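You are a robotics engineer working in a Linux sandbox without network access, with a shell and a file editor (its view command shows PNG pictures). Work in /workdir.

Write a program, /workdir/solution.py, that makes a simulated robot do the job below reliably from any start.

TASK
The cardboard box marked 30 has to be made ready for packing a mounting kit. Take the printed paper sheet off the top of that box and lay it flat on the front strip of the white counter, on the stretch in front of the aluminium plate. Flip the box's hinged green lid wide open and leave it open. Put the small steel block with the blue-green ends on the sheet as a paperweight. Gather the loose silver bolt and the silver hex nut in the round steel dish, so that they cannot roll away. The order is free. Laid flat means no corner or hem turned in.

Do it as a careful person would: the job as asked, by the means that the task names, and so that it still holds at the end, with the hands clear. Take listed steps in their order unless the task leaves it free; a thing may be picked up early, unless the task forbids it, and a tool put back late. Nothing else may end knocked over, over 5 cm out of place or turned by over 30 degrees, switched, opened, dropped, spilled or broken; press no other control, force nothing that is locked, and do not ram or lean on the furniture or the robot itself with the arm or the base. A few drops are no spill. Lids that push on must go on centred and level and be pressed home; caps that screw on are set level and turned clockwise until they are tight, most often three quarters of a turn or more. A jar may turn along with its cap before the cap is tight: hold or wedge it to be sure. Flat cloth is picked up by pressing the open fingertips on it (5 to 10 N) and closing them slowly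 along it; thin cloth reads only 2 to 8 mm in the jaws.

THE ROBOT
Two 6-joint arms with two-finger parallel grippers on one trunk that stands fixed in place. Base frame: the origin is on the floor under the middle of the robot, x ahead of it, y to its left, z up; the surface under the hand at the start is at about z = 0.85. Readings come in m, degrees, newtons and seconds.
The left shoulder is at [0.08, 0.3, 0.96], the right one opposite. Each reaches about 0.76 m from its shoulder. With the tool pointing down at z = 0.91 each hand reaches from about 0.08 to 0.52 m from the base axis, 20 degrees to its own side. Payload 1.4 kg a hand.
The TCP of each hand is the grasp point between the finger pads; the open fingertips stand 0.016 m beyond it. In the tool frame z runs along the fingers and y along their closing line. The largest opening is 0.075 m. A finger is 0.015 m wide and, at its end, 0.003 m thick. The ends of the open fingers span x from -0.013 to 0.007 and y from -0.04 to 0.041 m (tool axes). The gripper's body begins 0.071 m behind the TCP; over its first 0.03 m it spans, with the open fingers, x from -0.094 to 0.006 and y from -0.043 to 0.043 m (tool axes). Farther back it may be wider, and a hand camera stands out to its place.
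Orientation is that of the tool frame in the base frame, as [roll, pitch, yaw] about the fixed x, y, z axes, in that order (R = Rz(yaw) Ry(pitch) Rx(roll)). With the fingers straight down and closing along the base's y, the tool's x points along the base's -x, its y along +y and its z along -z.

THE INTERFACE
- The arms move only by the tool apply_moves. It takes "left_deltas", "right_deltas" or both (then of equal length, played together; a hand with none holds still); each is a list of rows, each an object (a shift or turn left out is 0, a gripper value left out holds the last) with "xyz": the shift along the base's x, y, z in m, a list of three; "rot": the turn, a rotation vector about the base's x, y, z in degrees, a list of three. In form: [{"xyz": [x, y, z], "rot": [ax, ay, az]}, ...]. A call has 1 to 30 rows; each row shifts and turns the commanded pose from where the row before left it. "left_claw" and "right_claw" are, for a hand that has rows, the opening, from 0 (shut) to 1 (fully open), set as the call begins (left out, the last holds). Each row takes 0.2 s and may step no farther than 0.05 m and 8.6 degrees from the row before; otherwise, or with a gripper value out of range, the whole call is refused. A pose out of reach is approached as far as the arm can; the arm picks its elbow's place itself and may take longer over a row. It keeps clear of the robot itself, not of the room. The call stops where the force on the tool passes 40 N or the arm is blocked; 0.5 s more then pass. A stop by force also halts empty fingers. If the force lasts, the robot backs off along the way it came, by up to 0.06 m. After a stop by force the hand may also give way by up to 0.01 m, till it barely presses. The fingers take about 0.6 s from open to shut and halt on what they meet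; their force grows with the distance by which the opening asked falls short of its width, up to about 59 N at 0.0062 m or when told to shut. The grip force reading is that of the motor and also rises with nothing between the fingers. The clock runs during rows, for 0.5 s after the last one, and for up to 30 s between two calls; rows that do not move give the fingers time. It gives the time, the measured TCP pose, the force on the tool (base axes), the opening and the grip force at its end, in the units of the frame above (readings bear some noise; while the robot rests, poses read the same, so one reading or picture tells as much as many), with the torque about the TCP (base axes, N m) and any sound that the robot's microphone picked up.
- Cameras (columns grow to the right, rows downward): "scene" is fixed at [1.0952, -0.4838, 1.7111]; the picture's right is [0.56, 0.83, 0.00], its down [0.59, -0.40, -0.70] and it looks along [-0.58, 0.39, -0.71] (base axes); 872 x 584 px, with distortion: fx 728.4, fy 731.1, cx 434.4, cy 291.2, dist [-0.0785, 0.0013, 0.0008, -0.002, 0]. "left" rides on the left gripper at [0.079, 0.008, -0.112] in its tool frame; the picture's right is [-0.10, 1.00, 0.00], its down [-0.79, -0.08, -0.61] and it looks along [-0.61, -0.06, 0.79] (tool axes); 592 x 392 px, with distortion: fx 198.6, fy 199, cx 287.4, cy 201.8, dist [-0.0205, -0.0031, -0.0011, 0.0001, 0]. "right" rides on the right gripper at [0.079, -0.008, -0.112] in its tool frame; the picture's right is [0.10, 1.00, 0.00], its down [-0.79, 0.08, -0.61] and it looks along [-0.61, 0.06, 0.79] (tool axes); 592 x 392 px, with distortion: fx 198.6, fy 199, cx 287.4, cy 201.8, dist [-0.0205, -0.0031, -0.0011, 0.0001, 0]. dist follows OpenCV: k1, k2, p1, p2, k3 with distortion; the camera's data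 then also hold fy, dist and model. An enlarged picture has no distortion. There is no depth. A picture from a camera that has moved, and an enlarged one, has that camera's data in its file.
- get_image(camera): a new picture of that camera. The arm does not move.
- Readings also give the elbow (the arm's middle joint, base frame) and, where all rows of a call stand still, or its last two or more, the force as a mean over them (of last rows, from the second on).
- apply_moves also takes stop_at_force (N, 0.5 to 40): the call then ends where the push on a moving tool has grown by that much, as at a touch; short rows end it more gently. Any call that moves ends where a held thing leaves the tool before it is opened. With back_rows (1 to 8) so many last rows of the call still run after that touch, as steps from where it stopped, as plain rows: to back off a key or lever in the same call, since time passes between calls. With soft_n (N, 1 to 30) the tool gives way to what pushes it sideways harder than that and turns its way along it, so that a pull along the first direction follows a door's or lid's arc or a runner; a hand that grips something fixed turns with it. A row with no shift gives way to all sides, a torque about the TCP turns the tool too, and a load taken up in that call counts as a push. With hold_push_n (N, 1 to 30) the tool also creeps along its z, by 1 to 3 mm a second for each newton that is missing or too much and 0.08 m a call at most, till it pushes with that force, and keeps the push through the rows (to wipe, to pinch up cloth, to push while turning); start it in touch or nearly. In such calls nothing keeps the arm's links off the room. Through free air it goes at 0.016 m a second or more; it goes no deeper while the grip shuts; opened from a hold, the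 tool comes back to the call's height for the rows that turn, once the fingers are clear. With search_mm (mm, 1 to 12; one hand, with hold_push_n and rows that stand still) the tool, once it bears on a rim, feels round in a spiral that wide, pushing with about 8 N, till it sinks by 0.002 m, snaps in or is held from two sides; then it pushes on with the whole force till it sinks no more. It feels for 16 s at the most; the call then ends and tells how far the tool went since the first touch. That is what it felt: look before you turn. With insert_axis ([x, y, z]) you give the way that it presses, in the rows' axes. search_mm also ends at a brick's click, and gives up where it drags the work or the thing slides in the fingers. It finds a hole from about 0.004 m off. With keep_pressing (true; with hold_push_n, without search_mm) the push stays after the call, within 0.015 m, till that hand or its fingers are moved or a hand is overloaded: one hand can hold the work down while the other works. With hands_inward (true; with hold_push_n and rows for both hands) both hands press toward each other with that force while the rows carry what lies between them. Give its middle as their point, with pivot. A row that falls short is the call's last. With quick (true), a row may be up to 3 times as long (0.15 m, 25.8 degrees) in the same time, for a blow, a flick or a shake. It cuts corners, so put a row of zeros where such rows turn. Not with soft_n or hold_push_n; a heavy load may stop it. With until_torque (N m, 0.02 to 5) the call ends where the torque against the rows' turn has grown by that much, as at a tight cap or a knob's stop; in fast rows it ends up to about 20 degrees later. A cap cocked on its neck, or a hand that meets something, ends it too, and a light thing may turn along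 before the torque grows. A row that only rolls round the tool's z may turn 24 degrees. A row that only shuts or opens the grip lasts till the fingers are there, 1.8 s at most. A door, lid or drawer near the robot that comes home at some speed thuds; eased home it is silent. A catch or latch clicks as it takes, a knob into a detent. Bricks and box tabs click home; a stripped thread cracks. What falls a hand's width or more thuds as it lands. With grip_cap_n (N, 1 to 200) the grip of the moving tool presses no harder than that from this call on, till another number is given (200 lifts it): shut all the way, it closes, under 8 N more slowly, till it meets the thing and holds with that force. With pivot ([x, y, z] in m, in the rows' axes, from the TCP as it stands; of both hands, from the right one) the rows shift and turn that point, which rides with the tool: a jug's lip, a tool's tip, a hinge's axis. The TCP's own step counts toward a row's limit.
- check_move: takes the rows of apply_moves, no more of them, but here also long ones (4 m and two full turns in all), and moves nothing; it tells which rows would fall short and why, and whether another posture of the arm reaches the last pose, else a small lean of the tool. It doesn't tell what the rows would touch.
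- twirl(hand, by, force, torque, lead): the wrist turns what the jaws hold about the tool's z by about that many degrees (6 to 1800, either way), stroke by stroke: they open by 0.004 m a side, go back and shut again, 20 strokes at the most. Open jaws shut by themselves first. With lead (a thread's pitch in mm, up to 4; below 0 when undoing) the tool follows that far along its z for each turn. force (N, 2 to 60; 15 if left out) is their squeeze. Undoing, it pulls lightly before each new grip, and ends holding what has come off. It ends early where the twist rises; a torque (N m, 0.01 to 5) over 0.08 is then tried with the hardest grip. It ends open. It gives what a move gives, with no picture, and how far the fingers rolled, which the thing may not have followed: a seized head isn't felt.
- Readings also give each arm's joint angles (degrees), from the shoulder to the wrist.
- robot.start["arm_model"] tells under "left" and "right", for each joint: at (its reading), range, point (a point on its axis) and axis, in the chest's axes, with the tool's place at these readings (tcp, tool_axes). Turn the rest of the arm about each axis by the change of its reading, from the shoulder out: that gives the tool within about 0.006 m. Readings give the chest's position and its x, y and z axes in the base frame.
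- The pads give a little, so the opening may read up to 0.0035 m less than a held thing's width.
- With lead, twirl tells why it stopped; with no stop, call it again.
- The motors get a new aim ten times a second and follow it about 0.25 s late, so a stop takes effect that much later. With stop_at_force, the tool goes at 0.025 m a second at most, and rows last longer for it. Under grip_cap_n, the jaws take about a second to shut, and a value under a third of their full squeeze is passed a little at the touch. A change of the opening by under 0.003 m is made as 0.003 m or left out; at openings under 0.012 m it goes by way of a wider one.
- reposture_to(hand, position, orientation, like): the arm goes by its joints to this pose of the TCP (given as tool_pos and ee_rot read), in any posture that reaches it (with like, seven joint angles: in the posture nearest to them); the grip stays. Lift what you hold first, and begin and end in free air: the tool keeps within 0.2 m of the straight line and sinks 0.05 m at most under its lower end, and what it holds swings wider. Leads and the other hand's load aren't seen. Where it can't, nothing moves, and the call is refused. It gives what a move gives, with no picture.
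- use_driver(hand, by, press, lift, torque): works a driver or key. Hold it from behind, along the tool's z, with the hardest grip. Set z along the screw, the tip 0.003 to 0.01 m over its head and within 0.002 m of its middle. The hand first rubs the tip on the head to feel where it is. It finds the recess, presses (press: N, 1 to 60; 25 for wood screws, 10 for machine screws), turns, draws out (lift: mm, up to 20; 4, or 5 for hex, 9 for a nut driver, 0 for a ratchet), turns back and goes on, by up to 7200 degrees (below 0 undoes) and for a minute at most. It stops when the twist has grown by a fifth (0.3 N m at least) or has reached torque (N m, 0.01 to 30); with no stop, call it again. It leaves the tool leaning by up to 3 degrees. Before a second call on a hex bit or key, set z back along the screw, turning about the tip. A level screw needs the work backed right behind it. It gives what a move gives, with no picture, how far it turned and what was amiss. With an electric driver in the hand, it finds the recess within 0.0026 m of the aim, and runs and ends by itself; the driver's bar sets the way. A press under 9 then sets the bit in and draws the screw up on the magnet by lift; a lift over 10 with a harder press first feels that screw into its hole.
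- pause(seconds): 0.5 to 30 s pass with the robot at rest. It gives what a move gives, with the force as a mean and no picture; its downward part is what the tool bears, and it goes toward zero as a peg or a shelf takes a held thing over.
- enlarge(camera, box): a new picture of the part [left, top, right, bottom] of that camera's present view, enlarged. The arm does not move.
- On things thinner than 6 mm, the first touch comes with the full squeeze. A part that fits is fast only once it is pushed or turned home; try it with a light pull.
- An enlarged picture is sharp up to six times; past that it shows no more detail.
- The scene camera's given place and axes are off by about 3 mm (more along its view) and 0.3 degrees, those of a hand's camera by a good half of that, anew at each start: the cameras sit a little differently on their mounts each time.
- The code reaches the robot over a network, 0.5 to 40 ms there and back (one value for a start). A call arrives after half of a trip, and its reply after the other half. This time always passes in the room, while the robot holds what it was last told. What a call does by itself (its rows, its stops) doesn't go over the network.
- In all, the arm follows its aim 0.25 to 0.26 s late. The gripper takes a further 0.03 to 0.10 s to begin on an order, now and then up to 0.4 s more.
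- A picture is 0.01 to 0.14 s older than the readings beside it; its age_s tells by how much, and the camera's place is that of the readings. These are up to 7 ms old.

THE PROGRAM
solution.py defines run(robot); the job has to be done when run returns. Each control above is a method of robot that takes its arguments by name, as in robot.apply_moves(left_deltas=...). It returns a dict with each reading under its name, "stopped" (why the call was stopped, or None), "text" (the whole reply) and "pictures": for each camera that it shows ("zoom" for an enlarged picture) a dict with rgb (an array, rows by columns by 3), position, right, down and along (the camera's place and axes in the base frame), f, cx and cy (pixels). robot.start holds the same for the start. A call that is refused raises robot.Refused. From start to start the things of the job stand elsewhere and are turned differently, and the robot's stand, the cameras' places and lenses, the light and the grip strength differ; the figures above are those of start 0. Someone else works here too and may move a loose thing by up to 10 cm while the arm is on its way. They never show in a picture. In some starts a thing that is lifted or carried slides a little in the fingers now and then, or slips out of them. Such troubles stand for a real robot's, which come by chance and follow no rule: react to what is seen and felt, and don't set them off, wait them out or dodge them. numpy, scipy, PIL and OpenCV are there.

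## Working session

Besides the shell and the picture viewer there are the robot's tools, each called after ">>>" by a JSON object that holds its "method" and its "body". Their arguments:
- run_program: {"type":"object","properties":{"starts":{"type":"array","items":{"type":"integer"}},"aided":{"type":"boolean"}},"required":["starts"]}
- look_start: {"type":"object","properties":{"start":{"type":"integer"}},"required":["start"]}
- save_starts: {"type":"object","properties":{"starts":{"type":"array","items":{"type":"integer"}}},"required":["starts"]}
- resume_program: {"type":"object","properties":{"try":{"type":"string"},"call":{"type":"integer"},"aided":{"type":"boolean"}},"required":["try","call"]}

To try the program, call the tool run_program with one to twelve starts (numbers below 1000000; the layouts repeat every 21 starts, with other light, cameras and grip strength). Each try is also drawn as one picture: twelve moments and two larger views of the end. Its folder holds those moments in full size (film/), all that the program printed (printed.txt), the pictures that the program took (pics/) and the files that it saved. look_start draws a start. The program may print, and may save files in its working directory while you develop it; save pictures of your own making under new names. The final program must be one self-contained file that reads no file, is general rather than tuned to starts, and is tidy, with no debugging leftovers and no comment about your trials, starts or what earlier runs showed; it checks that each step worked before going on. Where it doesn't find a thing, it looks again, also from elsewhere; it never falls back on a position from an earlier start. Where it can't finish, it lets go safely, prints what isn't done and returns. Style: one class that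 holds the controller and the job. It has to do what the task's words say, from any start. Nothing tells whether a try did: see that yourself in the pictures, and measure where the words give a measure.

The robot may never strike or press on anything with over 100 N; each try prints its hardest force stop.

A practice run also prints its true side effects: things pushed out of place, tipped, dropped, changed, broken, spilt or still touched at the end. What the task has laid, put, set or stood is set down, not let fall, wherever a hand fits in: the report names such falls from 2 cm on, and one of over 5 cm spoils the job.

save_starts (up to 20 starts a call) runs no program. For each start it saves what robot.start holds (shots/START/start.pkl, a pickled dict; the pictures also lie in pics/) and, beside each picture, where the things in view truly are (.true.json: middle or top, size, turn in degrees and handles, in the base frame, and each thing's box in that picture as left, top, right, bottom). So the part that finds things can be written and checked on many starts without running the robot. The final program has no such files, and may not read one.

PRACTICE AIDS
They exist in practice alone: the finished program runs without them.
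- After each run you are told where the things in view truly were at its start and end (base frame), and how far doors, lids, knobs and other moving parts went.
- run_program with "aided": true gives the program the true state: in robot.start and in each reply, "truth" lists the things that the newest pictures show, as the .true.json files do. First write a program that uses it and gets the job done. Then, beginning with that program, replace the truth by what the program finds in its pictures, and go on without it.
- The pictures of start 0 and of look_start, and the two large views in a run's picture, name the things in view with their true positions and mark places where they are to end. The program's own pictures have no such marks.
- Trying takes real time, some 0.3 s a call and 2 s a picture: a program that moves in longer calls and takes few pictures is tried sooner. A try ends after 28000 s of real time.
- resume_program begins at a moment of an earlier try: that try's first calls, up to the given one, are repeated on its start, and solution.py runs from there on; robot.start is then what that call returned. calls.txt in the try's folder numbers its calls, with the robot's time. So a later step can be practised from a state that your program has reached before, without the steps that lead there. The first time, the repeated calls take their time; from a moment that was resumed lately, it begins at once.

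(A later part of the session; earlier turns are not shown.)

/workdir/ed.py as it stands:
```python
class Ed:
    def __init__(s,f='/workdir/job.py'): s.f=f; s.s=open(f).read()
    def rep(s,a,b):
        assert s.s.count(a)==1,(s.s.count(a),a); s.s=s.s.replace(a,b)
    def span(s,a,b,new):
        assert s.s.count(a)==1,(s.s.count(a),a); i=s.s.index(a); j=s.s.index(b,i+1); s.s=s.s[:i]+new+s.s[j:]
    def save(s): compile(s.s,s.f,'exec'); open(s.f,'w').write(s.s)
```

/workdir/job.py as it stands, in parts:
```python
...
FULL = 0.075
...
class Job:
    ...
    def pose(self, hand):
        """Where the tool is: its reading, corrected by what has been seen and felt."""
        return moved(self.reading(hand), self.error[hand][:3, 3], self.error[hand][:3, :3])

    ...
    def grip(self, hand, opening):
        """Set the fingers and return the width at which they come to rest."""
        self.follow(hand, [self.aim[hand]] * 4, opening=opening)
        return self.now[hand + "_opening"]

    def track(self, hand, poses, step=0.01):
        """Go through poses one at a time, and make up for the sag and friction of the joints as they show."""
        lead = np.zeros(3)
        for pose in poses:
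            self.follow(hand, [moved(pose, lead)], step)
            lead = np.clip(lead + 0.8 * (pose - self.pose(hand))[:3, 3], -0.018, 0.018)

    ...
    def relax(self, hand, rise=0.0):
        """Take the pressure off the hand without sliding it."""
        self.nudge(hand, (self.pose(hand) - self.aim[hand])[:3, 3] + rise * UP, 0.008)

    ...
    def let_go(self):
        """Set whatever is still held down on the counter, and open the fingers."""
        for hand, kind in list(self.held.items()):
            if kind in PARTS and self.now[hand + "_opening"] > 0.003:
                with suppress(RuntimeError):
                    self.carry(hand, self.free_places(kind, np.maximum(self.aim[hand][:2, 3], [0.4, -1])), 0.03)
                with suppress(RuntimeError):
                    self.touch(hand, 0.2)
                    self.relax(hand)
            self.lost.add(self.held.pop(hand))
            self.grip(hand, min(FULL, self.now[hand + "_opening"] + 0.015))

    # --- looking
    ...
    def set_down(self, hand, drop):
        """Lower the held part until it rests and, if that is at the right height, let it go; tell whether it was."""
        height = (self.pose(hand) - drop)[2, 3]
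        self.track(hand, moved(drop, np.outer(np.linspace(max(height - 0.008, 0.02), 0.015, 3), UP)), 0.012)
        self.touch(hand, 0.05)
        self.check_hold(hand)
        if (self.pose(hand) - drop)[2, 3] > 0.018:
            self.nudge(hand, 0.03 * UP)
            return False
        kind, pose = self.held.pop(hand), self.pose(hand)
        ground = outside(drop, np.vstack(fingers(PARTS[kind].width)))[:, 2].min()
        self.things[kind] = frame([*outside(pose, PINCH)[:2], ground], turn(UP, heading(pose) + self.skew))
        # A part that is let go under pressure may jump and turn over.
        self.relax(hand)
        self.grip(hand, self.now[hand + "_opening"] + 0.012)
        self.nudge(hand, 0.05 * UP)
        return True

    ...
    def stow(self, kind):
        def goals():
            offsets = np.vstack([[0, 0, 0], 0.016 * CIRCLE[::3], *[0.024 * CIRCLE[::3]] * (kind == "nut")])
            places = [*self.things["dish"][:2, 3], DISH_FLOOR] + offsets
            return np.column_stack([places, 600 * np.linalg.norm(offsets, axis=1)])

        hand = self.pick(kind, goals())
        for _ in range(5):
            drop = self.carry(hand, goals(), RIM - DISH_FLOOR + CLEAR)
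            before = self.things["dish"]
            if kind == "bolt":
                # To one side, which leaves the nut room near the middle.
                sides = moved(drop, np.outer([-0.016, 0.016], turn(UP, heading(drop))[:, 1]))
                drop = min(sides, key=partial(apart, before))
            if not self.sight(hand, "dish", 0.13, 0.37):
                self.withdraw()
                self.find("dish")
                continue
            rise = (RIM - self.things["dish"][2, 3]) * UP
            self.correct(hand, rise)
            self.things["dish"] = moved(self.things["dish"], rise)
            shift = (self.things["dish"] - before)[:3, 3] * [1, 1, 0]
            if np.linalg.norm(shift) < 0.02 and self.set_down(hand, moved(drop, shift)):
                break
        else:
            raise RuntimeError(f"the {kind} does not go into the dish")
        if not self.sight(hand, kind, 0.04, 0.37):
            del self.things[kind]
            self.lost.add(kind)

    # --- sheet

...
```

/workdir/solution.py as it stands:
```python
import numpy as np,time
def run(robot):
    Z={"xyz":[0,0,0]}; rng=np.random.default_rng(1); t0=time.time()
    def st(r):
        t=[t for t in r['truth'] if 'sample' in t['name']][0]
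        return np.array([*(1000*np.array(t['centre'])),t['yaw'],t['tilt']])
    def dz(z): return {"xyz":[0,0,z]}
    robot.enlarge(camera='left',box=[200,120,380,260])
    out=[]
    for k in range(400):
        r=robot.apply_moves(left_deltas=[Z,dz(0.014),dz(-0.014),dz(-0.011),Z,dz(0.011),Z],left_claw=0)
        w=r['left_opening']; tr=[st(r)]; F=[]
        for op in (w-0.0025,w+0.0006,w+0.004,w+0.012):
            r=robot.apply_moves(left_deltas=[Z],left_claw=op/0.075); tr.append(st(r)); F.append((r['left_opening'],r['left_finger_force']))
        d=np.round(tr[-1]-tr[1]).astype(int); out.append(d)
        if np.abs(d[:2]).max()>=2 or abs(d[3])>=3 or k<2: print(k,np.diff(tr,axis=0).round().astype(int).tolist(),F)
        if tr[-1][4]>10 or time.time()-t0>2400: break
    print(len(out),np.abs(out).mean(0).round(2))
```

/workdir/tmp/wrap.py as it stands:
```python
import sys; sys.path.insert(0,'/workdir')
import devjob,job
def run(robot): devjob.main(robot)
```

>>> {"method": "resume_program", "body": {"try": "049_start126", "call": 218, "aided": true}}

```text
start 126: the program crashed; ended at 829 s after 418 calls; force stops 0; side effects: sample small tipped; picture: runs/058_start126/film.png
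truly, at the start (base frame, m): printed paper sheet middle [0.645, 0.045, 0.918], its own corners [[0.591, 0.128, 0.918], [0.592, -0.037, 0.92], [0.699, -0.037, 0.918], [0.698, 0.128, 0.919]], 100% lying open; counter front strip top [0.405, 0.07, 0.85], turned -90.0 degrees; white cardboard box lid middle [0.641, 0.045, 0.916], turned to -0.0 degrees (shut 0.0, open 165.0); small sample block middle [0.428, 0.288, 0.859], turned -81.0 degrees; bolt middle [0.521, -0.231, 0.859], turned 53.0 degrees; parts dish top [0.351, -0.146, 0.864], turned -12.0 degrees; nut middle [0.509, 0.024, 0.854], turned 159.0 degrees; steel parts dish middle [0.351, -0.146, 0.871], turned -12.0 degrees; dark laptop ctrl key middle [0.668, 0.31, 0.868], slid to -0.0 (shut 0.0, open 0.002); dark laptop alt key middle [0.668, 0.327, 0.868], slid to -0.0 (shut 0.0, open 0.002); dark laptop left key middle [0.669, 0.292, 0.868], slid to -0.0 (shut 0.0, open 0.002); dark laptop up key middle [0.67, 0.274, 0.868], slid to -0.0 (shut 0.0, open 0.002); dark laptop down key middle [0.67, 0.256, 0.868], slid to -0.0 (shut 0.0, open 0.002); dark laptop space key middle [0.665, 0.388, 0.868], slid to -0.0 (shut 0.0, open 0.002); dark laptop right key middle [0.671, 0.238, 0.868], slid to -0.0 (shut 0.0, open 0.002); dark laptop slash key middle [0.687, 0.306, 0.868], slid to -0.0 (shut 0.0, open 0.002)
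truly, at the end (base frame, m): printed paper sheet middle [0.416, 0.007, 0.85], its own corners [[0.346, 0.075, 0.85], [0.383, -0.086, 0.852], [0.487, -0.061, 0.85], [0.45, 0.099, 0.851]], 100% lying open; counter front strip top [0.405, 0.07, 0.85], turned -90.0 degrees; white cardboard box lid middle [0.766, 0.046, 0.935], turned to 165.0 degrees (shut 0.0, open 165.0); small sample block middle [0.398, -0.006, 0.86], turned 106.0 degrees; bolt middle [0.37, -0.154, 0.873], turned 73.0 degrees; parts dish top [0.351, -0.146, 0.864], turned -12.0 degrees; nut middle [0.339, -0.137, 0.868], turned 135.0 degrees; steel parts dish middle [0.351, -0.146, 0.871], turned -12.0 degrees; white cardboard box middle [0.654, 0.044, 0.886], turned -89.0 degrees; large guide block middle [0.654, 0.044, 0.876], turned -87.0 degrees; dark laptop right key middle [0.671, 0.238, 0.868], slid to -0.0 (shut 0.0, open 0.002); dark laptop down key middle [0.67, 0.256, 0.868], slid to -0.0 (shut 0.0, open 0.002); dark laptop end key middle [0.69, 0.239, 0.868], slid to -0.0 (shut 0.0, open 0.002); dark laptop up key middle [0.67, 0.274, 0.868], slid to -0.0 (shut 0.0, open 0.002); dark laptop pgdn key middle [0.708, 0.239, 0.868], slid to -0.0 (shut 0.0, open 0.002); dark laptop left key middle [0.669, 0.292, 0.868], slid to -0.0 (shut 0.0, open 0.002)
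truly, parts that move: white cardboard box lid turns from 0 (shut) to 165 (open) degrees: -0 at the start, -0 to 165 on the way, 165 at the end; dark laptop ctrl key slides from 0 (shut) to 2 (open) mm: -0 at the start, -0 to -0 on the way, -0 at the end; dark laptop alt key slides from 0 (shut) to 2 (open) mm: -0 at the start, -0 to -0 on the way, -0 at the end; dark laptop left key slides from 0 (shut) to 2 (open) mm: -0 at the start, -0 to -0 on the way, -0 at the end; dark laptop up key slides from 0 (shut) to 2 (open) mm: -0 at the start, -0 to -0 on the way, -0 at the end; dark laptop down key slides from 0 (shut) to 2 (open) mm: -0 at the start, -0 to -0 on the way, -0 at the end; dark laptop space key slides from 0 (shut) to 2 (open) mm: -0 at the start, -0 to -0 on the way, -0 at the end; dark laptop right key slides from 0 (shut) to 2 (open) mm: -0 at the start, -0 to -0 on the way, -0 at the end
0 [[1, 0, 0, 0, 1], [-1, 1, 0, 0, -1], [0, 0, 0, 0, 0], [0, 0, 0, 0, 0]] [(0.0466, 25.0), (0.0468, 0.9), (0.0508, 0.0), (0.0578, 0.1)]
1 [[0, 0, 0, 0, 0], [0, 0, 0, 0, 0], [0, 0, 0, 1, 0], [0, 0, 0, 0, 0]] [(0.0466, 24.8), (0.0468, 1.5), (0.0508, 0.1), (0.0578, 0.0)]
26 [[0, 0, 0, 0, 0], [0, 0, 0, 0, -1], [-1, 1, 0, 1, 0], [-1, 1, 0, 1, 0]] [(0.0465, 25.0), (0.0468, 2.3), (0.0508, 0.2), (0.0587, 0.1)]
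75 [[0, 0, 0, 0, -1], [-1, 0, 0, 2, 0], [0, 0, 0, 0, 0], [0, 1, 0, 2, 0]] [(0.0388, 25.7), (0.0388, 0.3), (0.0428, 0.1), (0.0507, 0.1)]
Traceback (most recent call last):
  File "solution.py", line 14, in run
    r=robot.apply_moves(left_deltas=[Z],left_claw=op/0.075); tr.append(st(r)); F.append((r['left_opening'],r['left_finger_force']))
Refused: -0.03333333333333333 is not a number from 0 to 1
```

View /workdir/runs/058_start126/film.png

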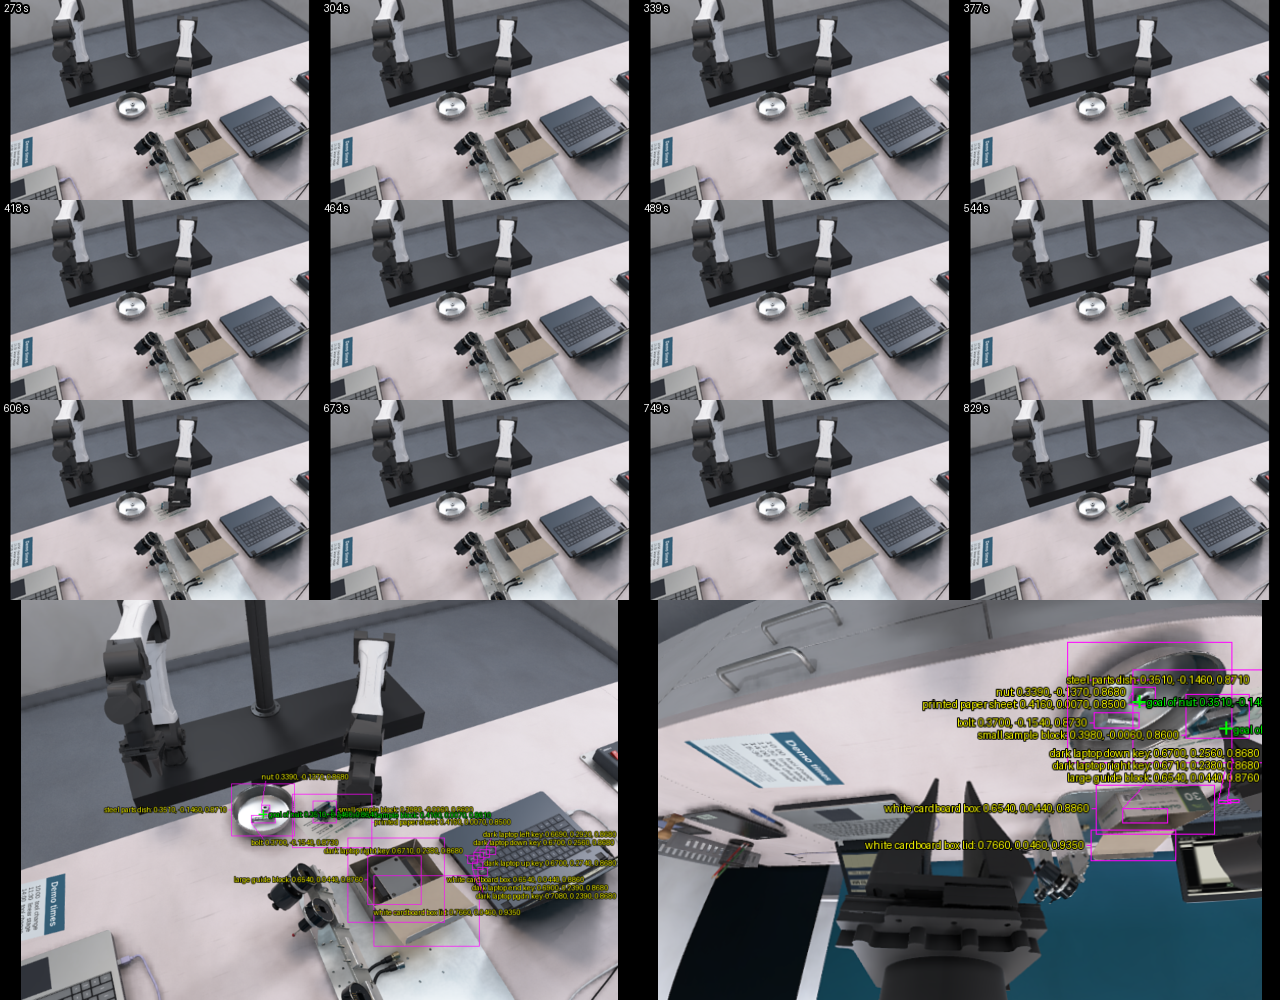

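```bash
cd /workdir && PYTHONPATH=. python3 - <<'EOF'
from ed import *
e=Ed()
e.rep('''    def track(self, hand, poses, step=0.01):''','''    def release(self, hand):
        """Open the fingers a little; by steps round the block, which may jump if it is let go all at once."""
        width, kind = self.now[hand + "_opening"], self.held.pop(hand)
        for change in (-0.0025, 0.0006, 0.004, 0.012) if kind == "block" else (0.012,):
            self.grip(hand, np.clip(width + change, 0, FULL))

    def track(self, hand, poses, step=0.01):''')
e.rep('''            self.lost.add(self.held.pop(hand))
            self.grip(hand, min(FULL, self.now[hand + "_opening"] + 0.015))
''','''            self.lost.add(kind)
            self.release(hand)
''')
e.rep("kind, pose = self.held.pop(hand), self.pose(hand)","kind, pose = self.held[hand], self.pose(hand)")
e.rep('''        # A part that is let go under pressure may jump and turn over.
        self.relax(hand)
        self.grip(hand, self.now[hand + "_opening"] + 0.012)
''','''        self.relax(hand)
        self.release(hand)
''')
e.save()
EOF
cp tmp/wrap.py solution.py; python3 -c "
for n in range(139,200):
    if n%21 in (10,4,5,3,8): print(n,n%21,end='; ')"
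```

```text
150 3; 151 4; 152 5; 155 8; 157 10; 171 3; 172 4; 173 5; 176 8; 178 10; 192 3; 193 4; 194 5; 197 8; 199 10; 
```

>>> {"method": "run_program", "body": {"starts": [136,157,178,151,172,152,140,141], "aided": true}}

```text
start 136: the program ran to its end; ended at 312 s after 255 calls; force stops 0; side effects: none; picture: runs/059_start136/film.png
truly, at the start (base frame, m): printed paper sheet middle [0.695, 0.145, 0.918], its own corners [[0.641, 0.228, 0.918], [0.642, 0.063, 0.92], [0.749, 0.063, 0.918], [0.748, 0.228, 0.919]], 100% lying open; counter front strip top [0.455, 0.17, 0.85], turned -90.0 degrees; white cardboard box lid middle [0.691, 0.145, 0.916], turned to -0.0 degrees (shut 0.0, open 165.0); small sample block middle [0.531, 0.505, 0.859], turned -89.0 degrees; bolt middle [0.59, -0.051, 0.859], turned -47.0 degrees; parts dish top [0.407, -0.05, 0.864], turned -70.0 degrees; nut middle [0.497, 0.126, 0.854], turned -106.0 degrees; steel parts dish middle [0.407, -0.05, 0.871], turned -70.0 degrees; grey laptop network plug middle [0.645, -0.427, 0.862], turned 1.0 degrees; grey laptop ctrl key middle [0.672, -0.462, 0.873], slid to -0.0 (shut 0.0, open 0.002); dark laptop right key middle [0.721, 0.338, 0.868], slid to -0.0 (shut 0.0, open 0.002); dark laptop down key middle [0.72, 0.356, 0.868], slid to -0.0 (shut 0.0, open 0.002); grey laptop fn key middle [0.672, -0.482, 0.873], slid to -0.0 (shut 0.0, open 0.002); dark laptop up key middle [0.72, 0.374, 0.868], slid to -0.0 (shut 0.0, open 0.002); white cardboard box middle [0.696, 0.145, 0.886], turned -90.0 degrees; demo flyer middle [0.435, -0.63, 0.85], its own corners [[0.35, -0.727, 0.85], [0.498, -0.742, 0.85], [0.52, -0.533, 0.85], [0.372, -0.518, 0.85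]], 100% lying open
truly, at the end (base frame, m): printed paper sheet middle [0.479, 0.122, 0.85], its own corners [[0.428, 0.206, 0.85], [0.422, 0.041, 0.852], [0.529, 0.037, 0.85], [0.535, 0.202, 0.851]], 100% lying open; counter front strip top [0.455, 0.17, 0.85], turned -90.0 degrees; white cardboard box lid middle [0.816, 0.148, 0.935], turned to 165.0 degrees (shut 0.0, open 165.0); small sample block middle [0.495, 0.122, 0.86], turned -134.0 degrees; bolt middle [0.414, -0.057, 0.873], turned -36.0 degrees; parts dish top [0.407, -0.05, 0.864], turned -70.0 degrees; nut middle [0.378, -0.032, 0.868], turned -132.0 degrees; demo flyer middle [0.435, -0.63, 0.85], its own corners [[0.35, -0.727, 0.85], [0.498, -0.742, 0.85], [0.52, -0.533, 0.85], [0.372, -0.518, 0.85]], 100% lying open; steel parts dish middle [0.407, -0.05, 0.871], turned -70.0 degrees; grey laptop network plug middle [0.645, -0.427, 0.862], turned 1.0 degrees; grey laptop ctrl key middle [0.672, -0.462, 0.873], slid to -0.0 (shut 0.0, open 0.002); grey laptop fn key middle [0.672, -0.482, 0.873], slid to -0.0 (shut 0.0, open 0.002)
truly, parts that move: white cardboard box lid turns from 0 (shut) to 165 (open) degrees: -0 at the start, -0 to 165 on the way, 165 at the end; grey laptop ctrl key slides from 0 (shut) to 2 (open) mm: -0 at the start, -0 to -0 on the way, -0 at the end; dark laptop right key slides from 0 (shut) to 2 (open) mm: -0 at the start, -0 to -0 on the way, -0 at the end; dark laptop down key slides from 0 (shut) to 2 (open) mm: -0 at the start, -0 to -0 on the way, -0 at the end; grey laptop fn key slides from 0 (shut) to 2 (open) mm: -0 at the start, -0 to -0 on the way, -0 at the end; dark laptop up key slides from 0 (shut) to 2 (open) mm: -0 at the start, -0 to -0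 on the way, -0 at the end; grey laptop shift key slides from 0 (shut) to 2 (open) mm: -0 at the start, -0 to -0 on the way, -0 at the end; grey laptop menu key slides from 0 (shut) to 2 (open) mm: -0 at the start, -0 to -0 on the way, -0 at the end
#255 The job is done.

start 157: the program ran to its end; ended at 359 s after 282 calls; force stops 1, the hardest at 40 N; side effects: sample small tipped; picture: runs/059_start157/film.png
truly, at the start (base frame, m): printed paper sheet middle [0.695, 0.145, 0.918], its own corners [[0.641, 0.228, 0.918], [0.642, 0.063, 0.92], [0.749, 0.063, 0.918], [0.748, 0.228, 0.919]], 100% lying open; counter front strip top [0.455, 0.17, 0.85], turned -90.0 degrees; white cardboard box lid middle [0.691, 0.145, 0.916], turned to -0.0 degrees (shut 0.0, open 165.0); small sample block middle [0.531, 0.505, 0.859], turned -89.0 degrees; bolt middle [0.59, -0.051, 0.859], turned -47.0 degrees; parts dish top [0.407, -0.05, 0.864], turned -70.0 degrees; nut middle [0.497, 0.126, 0.854], turned -106.0 degrees; steel parts dish middle [0.407, -0.05, 0.871], turned -70.0 degrees; grey laptop network plug middle [0.645, -0.427, 0.862], turned 1.0 degrees; grey laptop ctrl key middle [0.672, -0.462, 0.873], slid to -0.0 (shut 0.0, open 0.002); dark laptop right key middle [0.721, 0.338, 0.868], slid to -0.0 (shut 0.0, open 0.002); dark laptop down key middle [0.72, 0.356, 0.868], slid to -0.0 (shut 0.0, open 0.002); dark laptop up key middle [0.72, 0.374, 0.868], slid to -0.0 (shut 0.0, open 0.002); grey laptop fn key middle [0.672, -0.482, 0.873], slid to -0.0 (shut 0.0, open 0.002); dark laptop left key middle [0.719, 0.392, 0.868], slid to -0.0 (shut 0.0, open 0.002); demo flyer middle [0.435, -0.63, 0.85], its own corners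 [[0.35, -0.727, 0.85], [0.498, -0.742, 0.85], [0.52, -0.533, 0.85], [0.372, -0.518, 0.85]], 100% lying open
truly, at the end (base frame, m): printed paper sheet middle [0.48, 0.122, 0.85], its own corners [[0.429, 0.206, 0.85], [0.424, 0.042, 0.852], [0.531, 0.038, 0.85], [0.536, 0.203, 0.851]], 100% lying open; counter front strip top [0.455, 0.17, 0.85], turned -90.0 degrees; white cardboard box lid middle [0.819, 0.147, 0.935], turned to 165.0 degrees (shut 0.0, open 165.0); small sample block middle [0.496, 0.1, 0.86], turned -146.0 degrees; bolt middle [0.428, -0.034, 0.873], turned -38.0 degrees; parts dish top [0.407, -0.05, 0.864], turned -70.0 degrees; nut middle [0.385, -0.053, 0.868], turned -134.0 degrees; demo flyer middle [0.435, -0.63, 0.85], its own corners [[0.35, -0.727, 0.85], [0.498, -0.742, 0.85], [0.52, -0.533, 0.85], [0.372, -0.518, 0.85]], 100% lying open; steel parts dish middle [0.407, -0.05, 0.871], turned -70.0 degrees; grey laptop network plug middle [0.645, -0.427, 0.862], turned 1.0 degrees; grey laptop ctrl key middle [0.672, -0.462, 0.873], slid to -0.0 (shut 0.0, open 0.002)
truly, parts that move: white cardboard box lid turns from 0 (shut) to 165 (open) degrees: -0 at the start, -0 to 165 on the way, 165 at the end; grey laptop ctrl key slides from 0 (shut) to 2 (open) mm: -0 at the start, -0 to -0 on the way, -0 at the end; dark laptop right key slides from 0 (shut) to 2 (open) mm: -0 at the start, -0 to -0 on the way, -0 at the end; dark laptop down key slides from 0 (shut) to 2 (open) mm: -0 at the start, -0 to -0 on the way, -0 at the end; dark laptop up key slides from 0 (shut) to 2 (open) mm: -0 at the start, -0 to -0 on the way, -0 at the end; grey laptop fn key slides from 0 (shut) to 2 (open) mm: -0 at the start, -0 to -0 on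 the way, -0 at the end; dark laptop left key slides from 0 (shut) to 2 (open) mm: -0 at the start, -0 to -0 on the way, -0 at the end; grey laptop shift key slides from 0 (shut) to 2 (open) mm: -0 at the start, -0 to -0 on the way, -0 at the end
#27 Starting a step afresh: the right hand was stopped (stopped in row 2 (right hand): the force on the tool passed its limit at 40 N (the readings are from after the stop); the commanded pose is now the measured one).
#282 The job is done.

start 178: the program ran to its end; ended at 308 s after 244 calls; force stops 0; side effects: none; picture: runs/059_start178/film.png
truly, at the start (base frame, m): printed paper sheet middle [0.695, 0.145, 0.918], its own corners [[0.641, 0.228, 0.918], [0.642, 0.063, 0.92], [0.749, 0.063, 0.918], [0.748, 0.228, 0.919]], 100% lying open; counter front strip top [0.455, 0.17, 0.85], turned -90.0 degrees; white cardboard box lid middle [0.691, 0.145, 0.916], turned to -0.0 degrees (shut 0.0, open 165.0); small sample block middle [0.531, 0.505, 0.859], turned -89.0 degrees; bolt middle [0.59, -0.051, 0.859], turned -47.0 degrees; parts dish top [0.407, -0.05, 0.864], turned -70.0 degrees; nut middle [0.497, 0.126, 0.854], turned -106.0 degrees; steel parts dish middle [0.407, -0.05, 0.871], turned -70.0 degrees; grey laptop network plug middle [0.645, -0.427, 0.862], turned 1.0 degrees; grey laptop ctrl key middle [0.672, -0.462, 0.873], slid to -0.0 (shut 0.0, open 0.002); dark laptop right key middle [0.721, 0.338, 0.868], slid to -0.0 (shut 0.0, open 0.002); dark laptop down key middle [0.72, 0.356, 0.868], slid to -0.0 (shut 0.0, open 0.002); dark laptop up key middle [0.72, 0.374, 0.868], slid to -0.0 (shut 0.0, open 0.002); grey laptop fn key middle [0.672, -0.482, 0.873],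 slid to -0.0 (shut 0.0, open 0.002); white cardboard box middle [0.696, 0.145, 0.886], turned -90.0 degrees; demo flyer middle [0.435, -0.63, 0.85], its own corners [[0.35, -0.727, 0.85], [0.498, -0.742, 0.85], [0.52, -0.533, 0.85], [0.372, -0.518, 0.85]], 100% lying open
truly, at the end (base frame, m): printed paper sheet middle [0.481, 0.122, 0.85], its own corners [[0.434, 0.208, 0.85], [0.421, 0.044, 0.852], [0.527, 0.035, 0.85], [0.541, 0.199, 0.851]], 100% lying open; counter front strip top [0.455, 0.17, 0.85], turned -90.0 degrees; white cardboard box lid middle [0.826, 0.147, 0.935], turned to 165.0 degrees (shut 0.0, open 165.0); small sample block middle [0.492, 0.118, 0.86], turned -133.0 degrees; bolt middle [0.427, -0.039, 0.873], turned -32.0 degrees; parts dish top [0.407, -0.05, 0.864], turned -70.0 degrees; nut middle [0.401, -0.058, 0.868], turned -128.0 degrees; demo flyer middle [0.435, -0.63, 0.85], its own corners [[0.35, -0.727, 0.85], [0.498, -0.742, 0.85], [0.52, -0.533, 0.85], [0.372, -0.518, 0.85]], 100% lying open; steel parts dish middle [0.407, -0.05, 0.871], turned -70.0 degrees; grey laptop network plug middle [0.645, -0.427, 0.862], turned 1.0 degrees; grey laptop ctrl key middle [0.672, -0.462, 0.873], slid to -0.0 (shut 0.0, open 0.002)
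truly, parts that move: white cardboard box lid turns from 0 (shut) to 165 (open) degrees: -0 at the start, -0 to 165 on the way, 165 at the end; grey laptop ctrl key slides from 0 (shut) to 2 (open) mm: -0 at the start, -0 to -0 on the way, -0 at the end; dark laptop right key slides from 0 (shut) to 2 (open) mm: -0 at the start, -0 to -0 on the way, -0 at the end; dark laptop down key slides from 0 (shut) to 2 (open) mm: -0 at the start, -0 to -0 on the way, -0 at the end; dark laptop up key slides from 0 (shut) to 2 (open) mm: -0 at the start, -0 to -0 on the way, -0 at the end; grey laptop fn key slides from 0 (shut) to 2 (open) mm: -0 at the start, -0 to -0 on the way, -0 at the end; grey laptop shift key slides from 0 (shut) to 2 (open) mm: -0 at the start, -0 to -0 on the way, -0 at the end; grey laptop menu key slides from 0 (shut) to 2 (open) mm: -0 at the start, -0 to -0 on the way, -0 at the end
#60 Starting a step afresh: the nut has been moved.
#244 The job is done.

start 151: the program ran to its end; ended at 337 s after 279 calls; force stops 0; side effects: none; picture: runs/059_start151/film.png
truly, at the start (base frame, m): printed paper sheet middle [0.695, 0.145, 0.918], its own corners [[0.641, 0.228, 0.918], [0.642, 0.063, 0.92], [0.749, 0.063, 0.918], [0.748, 0.228, 0.919]], 100% lying open; counter front strip top [0.455, 0.17, 0.85], turned -90.0 degrees; white cardboard box lid middle [0.691, 0.145, 0.916], turned to -0.0 degrees (shut 0.0, open 165.0); small sample block middle [0.56, 0.416, 0.859], turned -39.0 degrees; bolt middle [0.582, -0.058, 0.859], turned 21.0 degrees; parts dish top [0.411, -0.057, 0.864], turned -135.0 degrees; nut middle [0.437, 0.114, 0.854], turned -60.0 degrees; steel parts dish middle [0.411, -0.057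, 0.871], turned -135.0 degrees; grey laptop network plug middle [0.645, -0.427, 0.862], turned 1.0 degrees; grey laptop ctrl key middle [0.672, -0.462, 0.873], slid to -0.0 (shut 0.0, open 0.002); dark laptop right key middle [0.721, 0.338, 0.868], slid to -0.0 (shut 0.0, open 0.002); dark laptop down key middle [0.72, 0.356, 0.868], slid to -0.0 (shut 0.0, open 0.002); grey laptop fn key middle [0.672, -0.482, 0.873], slid to -0.0 (shut 0.0, open 0.002); dark laptop up key middle [0.72, 0.374, 0.868], slid to -0.0 (shut 0.0, open 0.002); demo flyer middle [0.435, -0.63, 0.85], its own corners [[0.35, -0.727, 0.85], [0.498, -0.742, 0.85], [0.52, -0.533, 0.85], [0.372, -0.518, 0.85]], 100% lying open; white cardboard box middle [0.696, 0.145, 0.886], turned -90.0 degrees
truly, at the end (base frame, m): printed paper sheet middle [0.478, 0.124, 0.85], its own corners [[0.421, 0.204, 0.85], [0.428, 0.04, 0.852], [0.535, 0.044, 0.85], [0.528, 0.209, 0.851]], 100% lying open; counter front strip top [0.455, 0.17, 0.85], turned -90.0 degrees; white cardboard box lid middle [0.826, 0.146, 0.935], turned to 165.0 degrees (shut 0.0, open 165.0); small sample block middle [0.483, 0.124, 0.86], turned -69.0 degrees; bolt middle [0.434, -0.062, 0.873], turned 34.0 degrees; parts dish top [0.411, -0.057, 0.864], turned -135.0 degrees; nut middle [0.396, -0.035, 0.868], turned -68.0 degrees; demo flyer middle [0.435, -0.63, 0.85], its own corners [[0.35, -0.727, 0.85], [0.498, -0.742, 0.85], [0.52, -0.533, 0.85], [0.372, -0.518, 0.85]], 100% lying open; steel parts dish middle [0.411, -0.057, 0.871], turned -135.0 degrees; grey laptop network plug middle [0.645, -0.427, 0.862], turned 1.0 degrees; grey laptop ctrl key middle [0.672, -0.462, 0.873], slid to -0.0 (shut 0.0, open 0.002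); grey laptop fn key middle [0.672, -0.482, 0.873], slid to -0.0 (shut 0.0, open 0.002)
truly, parts that move: white cardboard box lid turns from 0 (shut) to 165 (open) degrees: -0 at the start, -0 to 165 on the way, 165 at the end; grey laptop ctrl key slides from 0 (shut) to 2 (open) mm: -0 at the start, -0 to -0 on the way, -0 at the end; dark laptop right key slides from 0 (shut) to 2 (open) mm: -0 at the start, -0 to -0 on the way, -0 at the end; dark laptop down key slides from 0 (shut) to 2 (open) mm: -0 at the start, -0 to -0 on the way, -0 at the end; grey laptop fn key slides from 0 (shut) to 2 (open) mm: -0 at the start, -0 to -0 on the way, -0 at the end; dark laptop up key slides from 0 (shut) to 2 (open) mm: -0 at the start, -0 to -0 on the way, -0 at the end; grey laptop shift key slides from 0 (shut) to 2 (open) mm: -0 at the start, -0 to -0 on the way, -0 at the end; grey laptop menu key slides from 0 (shut) to 2 (open) mm: -0 at the start, -0 to -0 on the way, -0 at the end
#31 Starting a step afresh: the bolt has been moved.
#279 The job is done.

start 172: the program ran to its end; ended at 365 s after 297 calls; force stops 0; side effects: none; picture: runs/059_start172/film.png
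truly, at the start (base frame, m): printed paper sheet middle [0.695, 0.145, 0.918], its own corners [[0.641, 0.228, 0.918], [0.642, 0.063, 0.92], [0.749, 0.063, 0.918], [0.748, 0.228, 0.919]], 100% lying open; counter front strip top [0.455, 0.17, 0.85], turned -90.0 degrees; white cardboard box lid middle [0.691, 0.145, 0.916], turned to -0.0 degrees (shut 0.0, open 165.0); small sample block middle [0.56, 0.416, 0.859], turned -39.0 degrees; bolt middle [0.582, -0.058, 0.859], turned 21.0 degrees; parts dish top [0.411, -0.057, 0.864], turned -135.0 degrees; nut middle [0.437, 0.114, 0.854], turned -60.0 degrees; steel parts dish middle [0.411, -0.057, 0.871], turned -135.0 degrees; grey laptop network plug middle [0.645, -0.427, 0.862], turned 1.0 degrees; grey laptop ctrl key middle [0.672, -0.462, 0.873], slid to -0.0 (shut 0.0, open 0.002); dark laptop right key middle [0.721, 0.338, 0.868], slid to -0.0 (shut 0.0, open 0.002); dark laptop down key middle [0.72, 0.356, 0.868], slid to -0.0 (shut 0.0, open 0.002); grey laptop fn key middle [0.672, -0.482, 0.873], slid to -0.0 (shut 0.0, open 0.002); demo flyer middle [0.435, -0.63, 0.85], its own corners [[0.35, -0.727, 0.85], [0.498, -0.742, 0.85], [0.52, -0.533, 0.85], [0.372, -0.518, 0.85]], 100% lying open; dark laptop up key middle [0.72, 0.374, 0.868], slid to -0.0 (shut 0.0, open 0.002); dark laptop left key middle [0.719, 0.392, 0.868], slid to -0.0 (shut 0.0, open 0.002)
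truly, at the end (base frame, m): printed paper sheet middle [0.478, 0.127, 0.85], its own corners [[0.421, 0.207, 0.85], [0.429, 0.042, 0.852], [0.536, 0.047, 0.85], [0.528, 0.212, 0.851]], 100% lying open; counter front strip top [0.455, 0.17, 0.85], turned -90.0 degrees; white cardboard box lid middle [0.822, 0.146, 0.935], turned to 165.0 degrees (shut 0.0, open 165.0); small sample block middle [0.491, 0.122, 0.86], turned -66.0 degrees; bolt middle [0.412, -0.033, 0.873], turned 29.0 degrees; parts dish top [0.411, -0.057, 0.864], turned -135.0 degrees; nut middle [0.427, -0.075, 0.868], turned -75.0 degrees; demo flyer middle [0.435, -0.63, 0.85], its own corners [[0.35, -0.727, 0.85], [0.498, -0.742, 0.85], [0.52, -0.533, 0.85], [0.372, -0.518, 0.85]], 100% lying open; steel parts dish middle [0.411, -0.057, 0.871], turned -135.0 degrees; grey laptop network plug middle [0.645, -0.427, 0.862], turned 1.0 degrees; grey laptop ctrl key middle [0.672, -0.462, 0.873], slid to -0.0 (shut 0.0, open 0.002); grey laptop fn key middle [0.672, -0.482, 0.873], slid to -0.0 (shut 0.0, open 0.002)
truly, parts that move: white cardboard box lid turns from 0 (shut) to 165 (open) degrees: -0 at the start, -0 to 165 on the way, 165 at the end; grey laptop ctrl key slides from 0 (shut) to 2 (open) mm: -0 at the start, -0 to -0 on the way, -0 at the end; dark laptop right key slides from 0 (shut) to 2 (open) mm: -0 at the start, -0 to -0 on the way, -0 at the end; dark laptop down key slides from 0 (shut) to 2 (open) mm: -0 at the start, -0 to -0 on the way, -0 at the end; grey laptop fn key slides from 0 (shut) to 2 (open) mm: -0 at the start, -0 to -0 on the way, -0 at the end; dark laptop up key slides from 0 (shut) to 2 (open) mm: -0 at the start, -0 to -0 on the way, -0 at the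 end; dark laptop left key slides from 0 (shut) to 2 (open) mm: -0 at the start, -0 to -0 on the way, -0 at the end; grey laptop shift key slides from 0 (shut) to 2 (open) mm: -0 at the start, -0 to -0 on the way, -0 at the end
#31 Starting a step afresh: the bolt has been moved.
#239 Starting a step afresh: the left hand was stopped (stopped in row 6 (left hand): the held thing left the tool; the commanded pose is now the measured one).
#297 The job is done.

start 152: the program ran to its end; ended at 325 s after 268 calls; force stops 0; side effects: none; picture: runs/059_start152/film.png
truly, at the start (base frame, m): printed paper sheet middle [0.695, 0.195, 0.918], its own corners [[0.641, 0.278, 0.918], [0.642, 0.113, 0.92], [0.749, 0.113, 0.918], [0.748, 0.278, 0.919]], 100% lying open; counter front strip top [0.455, 0.22, 0.85], turned -90.0 degrees; white cardboard box lid middle [0.691, 0.195, 0.916], turned to -0.0 degrees (shut 0.0, open 165.0); small sample block middle [0.386, 0.466, 0.859], turned -134.0 degrees; bolt middle [0.551, -0.058, 0.859], turned -2.0 degrees; parts dish top [0.409, -0.15, 0.864], turned -153.0 degrees; nut middle [0.416, 0.101, 0.854], turned 49.0 degrees; steel parts dish middle [0.409, -0.15, 0.871], turned -153.0 degrees; grey laptop network plug middle [0.645, -0.377, 0.862], turned 1.0 degrees; demo flyer middle [0.435, -0.58, 0.85], its own corners [[0.35, -0.677, 0.85], [0.498, -0.692, 0.85], [0.52, -0.483, 0.85], [0.372, -0.468, 0.85]], 100% lying open; grey laptop ctrl key middle [0.672, -0.412, 0.873], slid to -0.0 (shut 0.0, open 0.002); grey laptop fn key middle [0.672, -0.432, 0.873], slid to -0.0 (shut 0.0, open 0.002); white cardboard box middle [0.696, 0.195, 0.886], turned -90.0 degrees; grey laptop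 menu key middle [0.673, -0.45, 0.873], slid to -0.0 (shut 0.0, open 0.002); right top drawer middle [0.539, -0.52, 0.708], slid to 0.0 (shut 0.0, open 0.42); grey laptop shift key middle [0.69, -0.421, 0.873], slid to -0.0 (shut 0.0, open 0.002)
truly, at the end (base frame, m): printed paper sheet middle [0.483, 0.167, 0.85], its own corners [[0.428, 0.248, 0.85], [0.431, 0.083, 0.852], [0.538, 0.085, 0.85], [0.535, 0.25, 0.851]], 100% lying open; counter front strip top [0.455, 0.22, 0.85], turned -90.0 degrees; white cardboard box lid middle [0.82, 0.194, 0.935], turned to 165.0 degrees (shut 0.0, open 165.0); small sample block middle [0.484, 0.165, 0.86], turned -178.0 degrees; bolt middle [0.426, -0.158, 0.873], turned 46.0 degrees; parts dish top [0.409, -0.15, 0.864], turned -153.0 degrees; nut middle [0.393, -0.133, 0.868], turned 31.0 degrees; steel parts dish middle [0.409, -0.15, 0.871], turned -153.0 degrees; demo flyer middle [0.435, -0.58, 0.85], its own corners [[0.35, -0.677, 0.85], [0.498, -0.692, 0.85], [0.52, -0.483, 0.85], [0.372, -0.468, 0.85]], 100% lying open; grey laptop network plug middle [0.645, -0.377, 0.862], turned 1.0 degrees; grey laptop ctrl key middle [0.672, -0.412, 0.873], slid to -0.0 (shut 0.0, open 0.002); grey laptop fn key middle [0.672, -0.432, 0.873], slid to -0.0 (shut 0.0, open 0.002); grey laptop menu key middle [0.673, -0.45, 0.873], slid to -0.0 (shut 0.0, open 0.002); right top drawer middle [0.539, -0.52, 0.708], slid to 0.0 (shut 0.0, open 0.42); grey laptop alt key middle [0.673, -0.468, 0.873], slid to -0.0 (shut 0.0, open 0.002)
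truly, parts that move: white cardboard box lid turns from 0 (shut) to 165 (open) degrees: -0 at the start, -0 to 165 on the way, 165 at the end; grey laptop ctrl key slides from 0 (shut) to 2 (open) mm: -0 at the start, -0 to -0 on the way, -0 at the end; grey laptop fn key slides from 0 (shut) to 2 (open) mm: -0 at the start, -0 to -0 on the way, -0 at the end; grey laptop menu key slides from 0 (shut) to 2 (open) mm: -0 at the start, -0 to -0 on the way, -0 at the end; right top drawer slides from 0 (shut) to 420 (open) mm: 0 at the start, 0 to 0 on the way, 0 at the end; grey laptop shift key slides from 0 (shut) to 2 (open) mm: -0 at the start, -0 to -0 on the way, -0 at the end; grey laptop alt key slides from 0 (shut) to 2 (open) mm: -0 at the start, -0 to -0 on the way, -0 at the end; grey laptop Z key slides from 0 (shut) to 2 (open) mm: -0 at the start, -0 to -0 on the way, -0 at the end
#34 Starting a step afresh: the right hand was stopped (stopped in row 6 (right hand): the held thing left the tool; the commanded pose is now the measured one).
#268 The job is done.

start 140: the program ran to its end; ended at 316 s after 253 calls; force stops 0; side effects: none; picture: runs/059_start140/film.png
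truly, at the start (base frame, m): printed paper sheet middle [0.645, 0.045, 0.918], its own corners [[0.591, 0.128, 0.918], [0.592, -0.037, 0.92], [0.699, -0.037, 0.918], [0.698, 0.128, 0.919]], 100% lying open; counter front strip top [0.405, 0.07, 0.85], turned -90.0 degrees; white cardboard box lid middle [0.641, 0.045, 0.916], turned to -0.0 degrees (shut 0.0, open 165.0); small sample block middle [0.49, 0.172, 0.859], turned 48.0 degrees; bolt middle [0.481, -0.162, 0.859], turned 76.0 degrees; parts dish top [0.467, -0.303, 0.864], turned -165.0 degrees; nut middle [0.449, -0.091, 0.854], turned -60.0 degrees; steel parts dish middle [0.467, -0.303, 0.871], turned -165.0 degrees; dark laptop ctrl key middle [0.668, 0.31, 0.868], slid to -0.0 (shut 0.0, open 0.002); dark laptop left key middle [0.669, 0.292, 0.868], slid to -0.0 (shut 0.0, open 0.002); dark laptop alt key middle [0.668, 0.327, 0.868], slid to -0.0 (shut 0.0, open 0.002); dark laptop up key middle [0.67, 0.274, 0.868], slid to -0.0 (shut 0.0, open 0.002); dark laptop down key middle [0.67, 0.256, 0.868], slid to -0.0 (shut 0.0, open 0.002); dark laptop right key middle [0.671, 0.238, 0.868], slid to -0.0 (shut 0.0, open 0.002); dark laptop space key middle [0.665, 0.388, 0.868], slid to -0.0 (shut 0.0, open 0.002); dark laptop slash key middle [0.687, 0.306, 0.868], slid to -0.0 (shut 0.0, open 0.002)
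truly, at the end (base frame, m): printed paper sheet middle [0.423, 0.015, 0.85], its own corners [[0.367, 0.096, 0.85], [0.372, -0.069, 0.852], [0.479, -0.065, 0.85], [0.473, 0.099, 0.851]], 100% lying open; counter front strip top [0.405, 0.07, 0.85], turned -90.0 degrees; white cardboard box lid middle [0.77, 0.048, 0.935], turned to 165.0 degrees (shut 0.0, open 165.0); small sample block middle [0.417, 0.025, 0.86], turned 25.0 degrees; bolt middle [0.482, -0.315, 0.873], turned 60.0 degrees; parts dish top [0.467, -0.303, 0.864], turned -165.0 degrees; nut middle [0.459, -0.293, 0.868], turned -92.0 degrees; steel parts dish middle [0.467, -0.303, 0.871], turned -165.0 degrees; grey laptop network plug middle [0.595, -0.527, 0.862], turned 1.0 degrees; demo flyer middle [0.385, -0.73, 0.85], its own corners [[0.3, -0.827, 0.85], [0.448, -0.842, 0.85], [0.47, -0.633, 0.85], [0.322, -0.618, 0.85]], 100% lying open; dark laptop space key middle [0.665, 0.388, 0.868], slid to -0.0 (shut 0.0, open 0.002); dark laptop alt key middle [0.668, 0.327, 0.868], slid to -0.0 (shut 0.0, open 0.002); dark laptop ctrl key middle [0.668, 0.31, 0.868], slid to -0.0 (shut 0.0, open 0.002); suction tool middle [0.67, -0.192, 1.026], turned 87.0 degrees; grey laptop ctrl key middle [0.622, -0.562, 0.873], slid to -0.0 (shut 0.0, open 0.002); dark laptop alt key middle [0.663, 0.448, 0.868], slid to -0.0 (shut 0.0, open 0.002)
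truly, parts that move: white cardboard box lid turns from 0 (shut) to 165 (open) degrees: -0 at the start, -0 to 165 on the way, 165 at the end; dark laptop ctrl key slides from 0 (shut) to 2 (open) mm: -0 at the start, -0 to -0 on the way, -0 at the end; dark laptop left key slides from 0 (shut) to 2 (open) mm: -0 at the start, -0 to -0 on the way, -0 at the end; dark laptop alt key slides from 0 (shut) to 2 (open) mm: -0 at the start, -0 to -0 on the way, -0 at the end; dark laptop up key slides from 0 (shut) to 2 (open) mm: -0 at the start, -0 to -0 on the way, -0 at the end; dark laptop down key slides from 0 (shut) to 2 (open) mm: -0 at the start, -0 to -0 on the way, -0 at the end; dark laptop right key slides from 0 (shut) to 2 (open) mm: -0 at the start, -0 to -0 on the way, -0 at the end; dark laptop space key slides from 0 (shut) to 2 (open) mm: -0 at the start, -0 to -0 on the way, -0 at the end
#62 Starting a step afresh: the nut is not where it was.
#253 The job is done.

start 141: the program ran to its end; ended at 340 s after 288 calls; force stops 0; side effects: none; picture: runs/059_start141/film.png
truly, at the start (base frame, m): printed paper sheet middle [0.645, 0.045, 0.918], its own corners [[0.591, 0.128, 0.918], [0.592, -0.037, 0.92], [0.699, -0.037, 0.918], [0.698, 0.128, 0.919]], 100% lying open; counter front strip top [0.405, 0.07, 0.85], turned -90.0 degrees; white cardboard box lid middle [0.641, 0.045, 0.916], turned to -0.0 degrees (shut 0.0, open 165.0); small sample block middle [0.502, 0.347, 0.859], turned 76.0 degrees; bolt middle [0.421, -0.118, 0.859], turned -152.0 degrees; parts dish top [0.383, -0.31, 0.864], turned -10.0 degrees; nut middle [0.493, 0.009, 0.854], turned 148.0 degrees; steel parts dish middle [0.383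, -0.31, 0.871], turned -10.0 degrees; grey laptop network plug middle [0.595, -0.527, 0.862], turned 1.0 degrees; suction tool middle [0.67, -0.192, 1.026], turned 87.0 degrees; dark laptop ctrl key middle [0.668, 0.31, 0.868], slid to -0.0 (shut 0.0, open 0.002); dark laptop alt key middle [0.668, 0.327, 0.868], slid to -0.0 (shut 0.0, open 0.002); dark laptop left key middle [0.669, 0.292, 0.868], slid to -0.0 (shut 0.0, open 0.002); dark laptop up key middle [0.67, 0.274, 0.868], slid to -0.0 (shut 0.0, open 0.002); dark laptop down key middle [0.67, 0.256, 0.868], slid to -0.0 (shut 0.0, open 0.002); dark laptop right key middle [0.671, 0.238, 0.868], slid to -0.0 (shut 0.0, open 0.002)
truly, at the end (base frame, m): printed paper sheet middle [0.431, 0.007, 0.85], its own corners [[0.372, 0.086, 0.85], [0.383, -0.079, 0.852], [0.489, -0.072, 0.85], [0.479, 0.092, 0.851]], 100% lying open; counter front strip top [0.405, 0.07, 0.85], turned -90.0 degrees; white cardboard box lid middle [0.769, 0.048, 0.935], turned to 165.0 degrees (shut 0.0, open 165.0); small sample block middle [0.437, -0.005, 0.86], turned 12.0 degrees; bolt middle [0.38, -0.292, 0.873], turned 179.0 degrees; parts dish top [0.383, -0.31, 0.864], turned -10.0 degrees; nut middle [0.39, -0.333, 0.868], turned 108.0 degrees; steel parts dish middle [0.383, -0.31, 0.871], turned -10.0 degrees; grey laptop network plug middle [0.595, -0.527, 0.862], turned 1.0 degrees; demo flyer middle [0.385, -0.73, 0.85], its own corners [[0.3, -0.827, 0.85], [0.448, -0.842, 0.85], [0.47, -0.633, 0.85], [0.322, -0.618, 0.85]], 100% lying open; dark laptop space key middle [0.665, 0.388, 0.868], slid to -0.0 (shut 0.0, open 0.002); dark laptop alt key middle [0.668, 0.327, 0.868], slid to -0.0 (shut 0.0, open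 0.002); suction tool middle [0.67, -0.192, 1.026], turned 87.0 degrees; grey laptop ctrl key middle [0.622, -0.562, 0.873], slid to -0.0 (shut 0.0, open 0.002); dark laptop alt key middle [0.663, 0.448, 0.868], slid to -0.0 (shut 0.0, open 0.002); dark laptop ctrl key middle [0.668, 0.31, 0.868], slid to -0.0 (shut 0.0, open 0.002)
truly, parts that move: white cardboard box lid turns from 0 (shut) to 165 (open) degrees: -0 at the start, -0 to 165 on the way, 165 at the end; dark laptop ctrl key slides from 0 (shut) to 2 (open) mm: -0 at the start, -0 to -0 on the way, -0 at the end; dark laptop alt key slides from 0 (shut) to 2 (open) mm: -0 at the start, -0 to -0 on the way, -0 at the end; dark laptop left key slides from 0 (shut) to 2 (open) mm: -0 at the start, -0 to -0 on the way, -0 at the end; dark laptop up key slides from 0 (shut) to 2 (open) mm: -0 at the start, -0 to -0 on the way, -0 at the end; dark laptop down key slides from 0 (shut) to 2 (open) mm: -0 at the start, -0 to -0 on the way, -0 at the end; dark laptop right key slides from 0 (shut) to 2 (open) mm: -0 at the start, -0 to -0 on the way, -0 at the end; grey laptop ctrl key slides from 0 (shut) to 2 (open) mm: -0 at the start, -0 to -0 on the way, -0 at the end
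#231 Starting a step afresh: the left hand was stopped (stopped in row 7 (left hand): the held thing left the tool; the commanded pose is now the measured one).
#288 The job is done.
```

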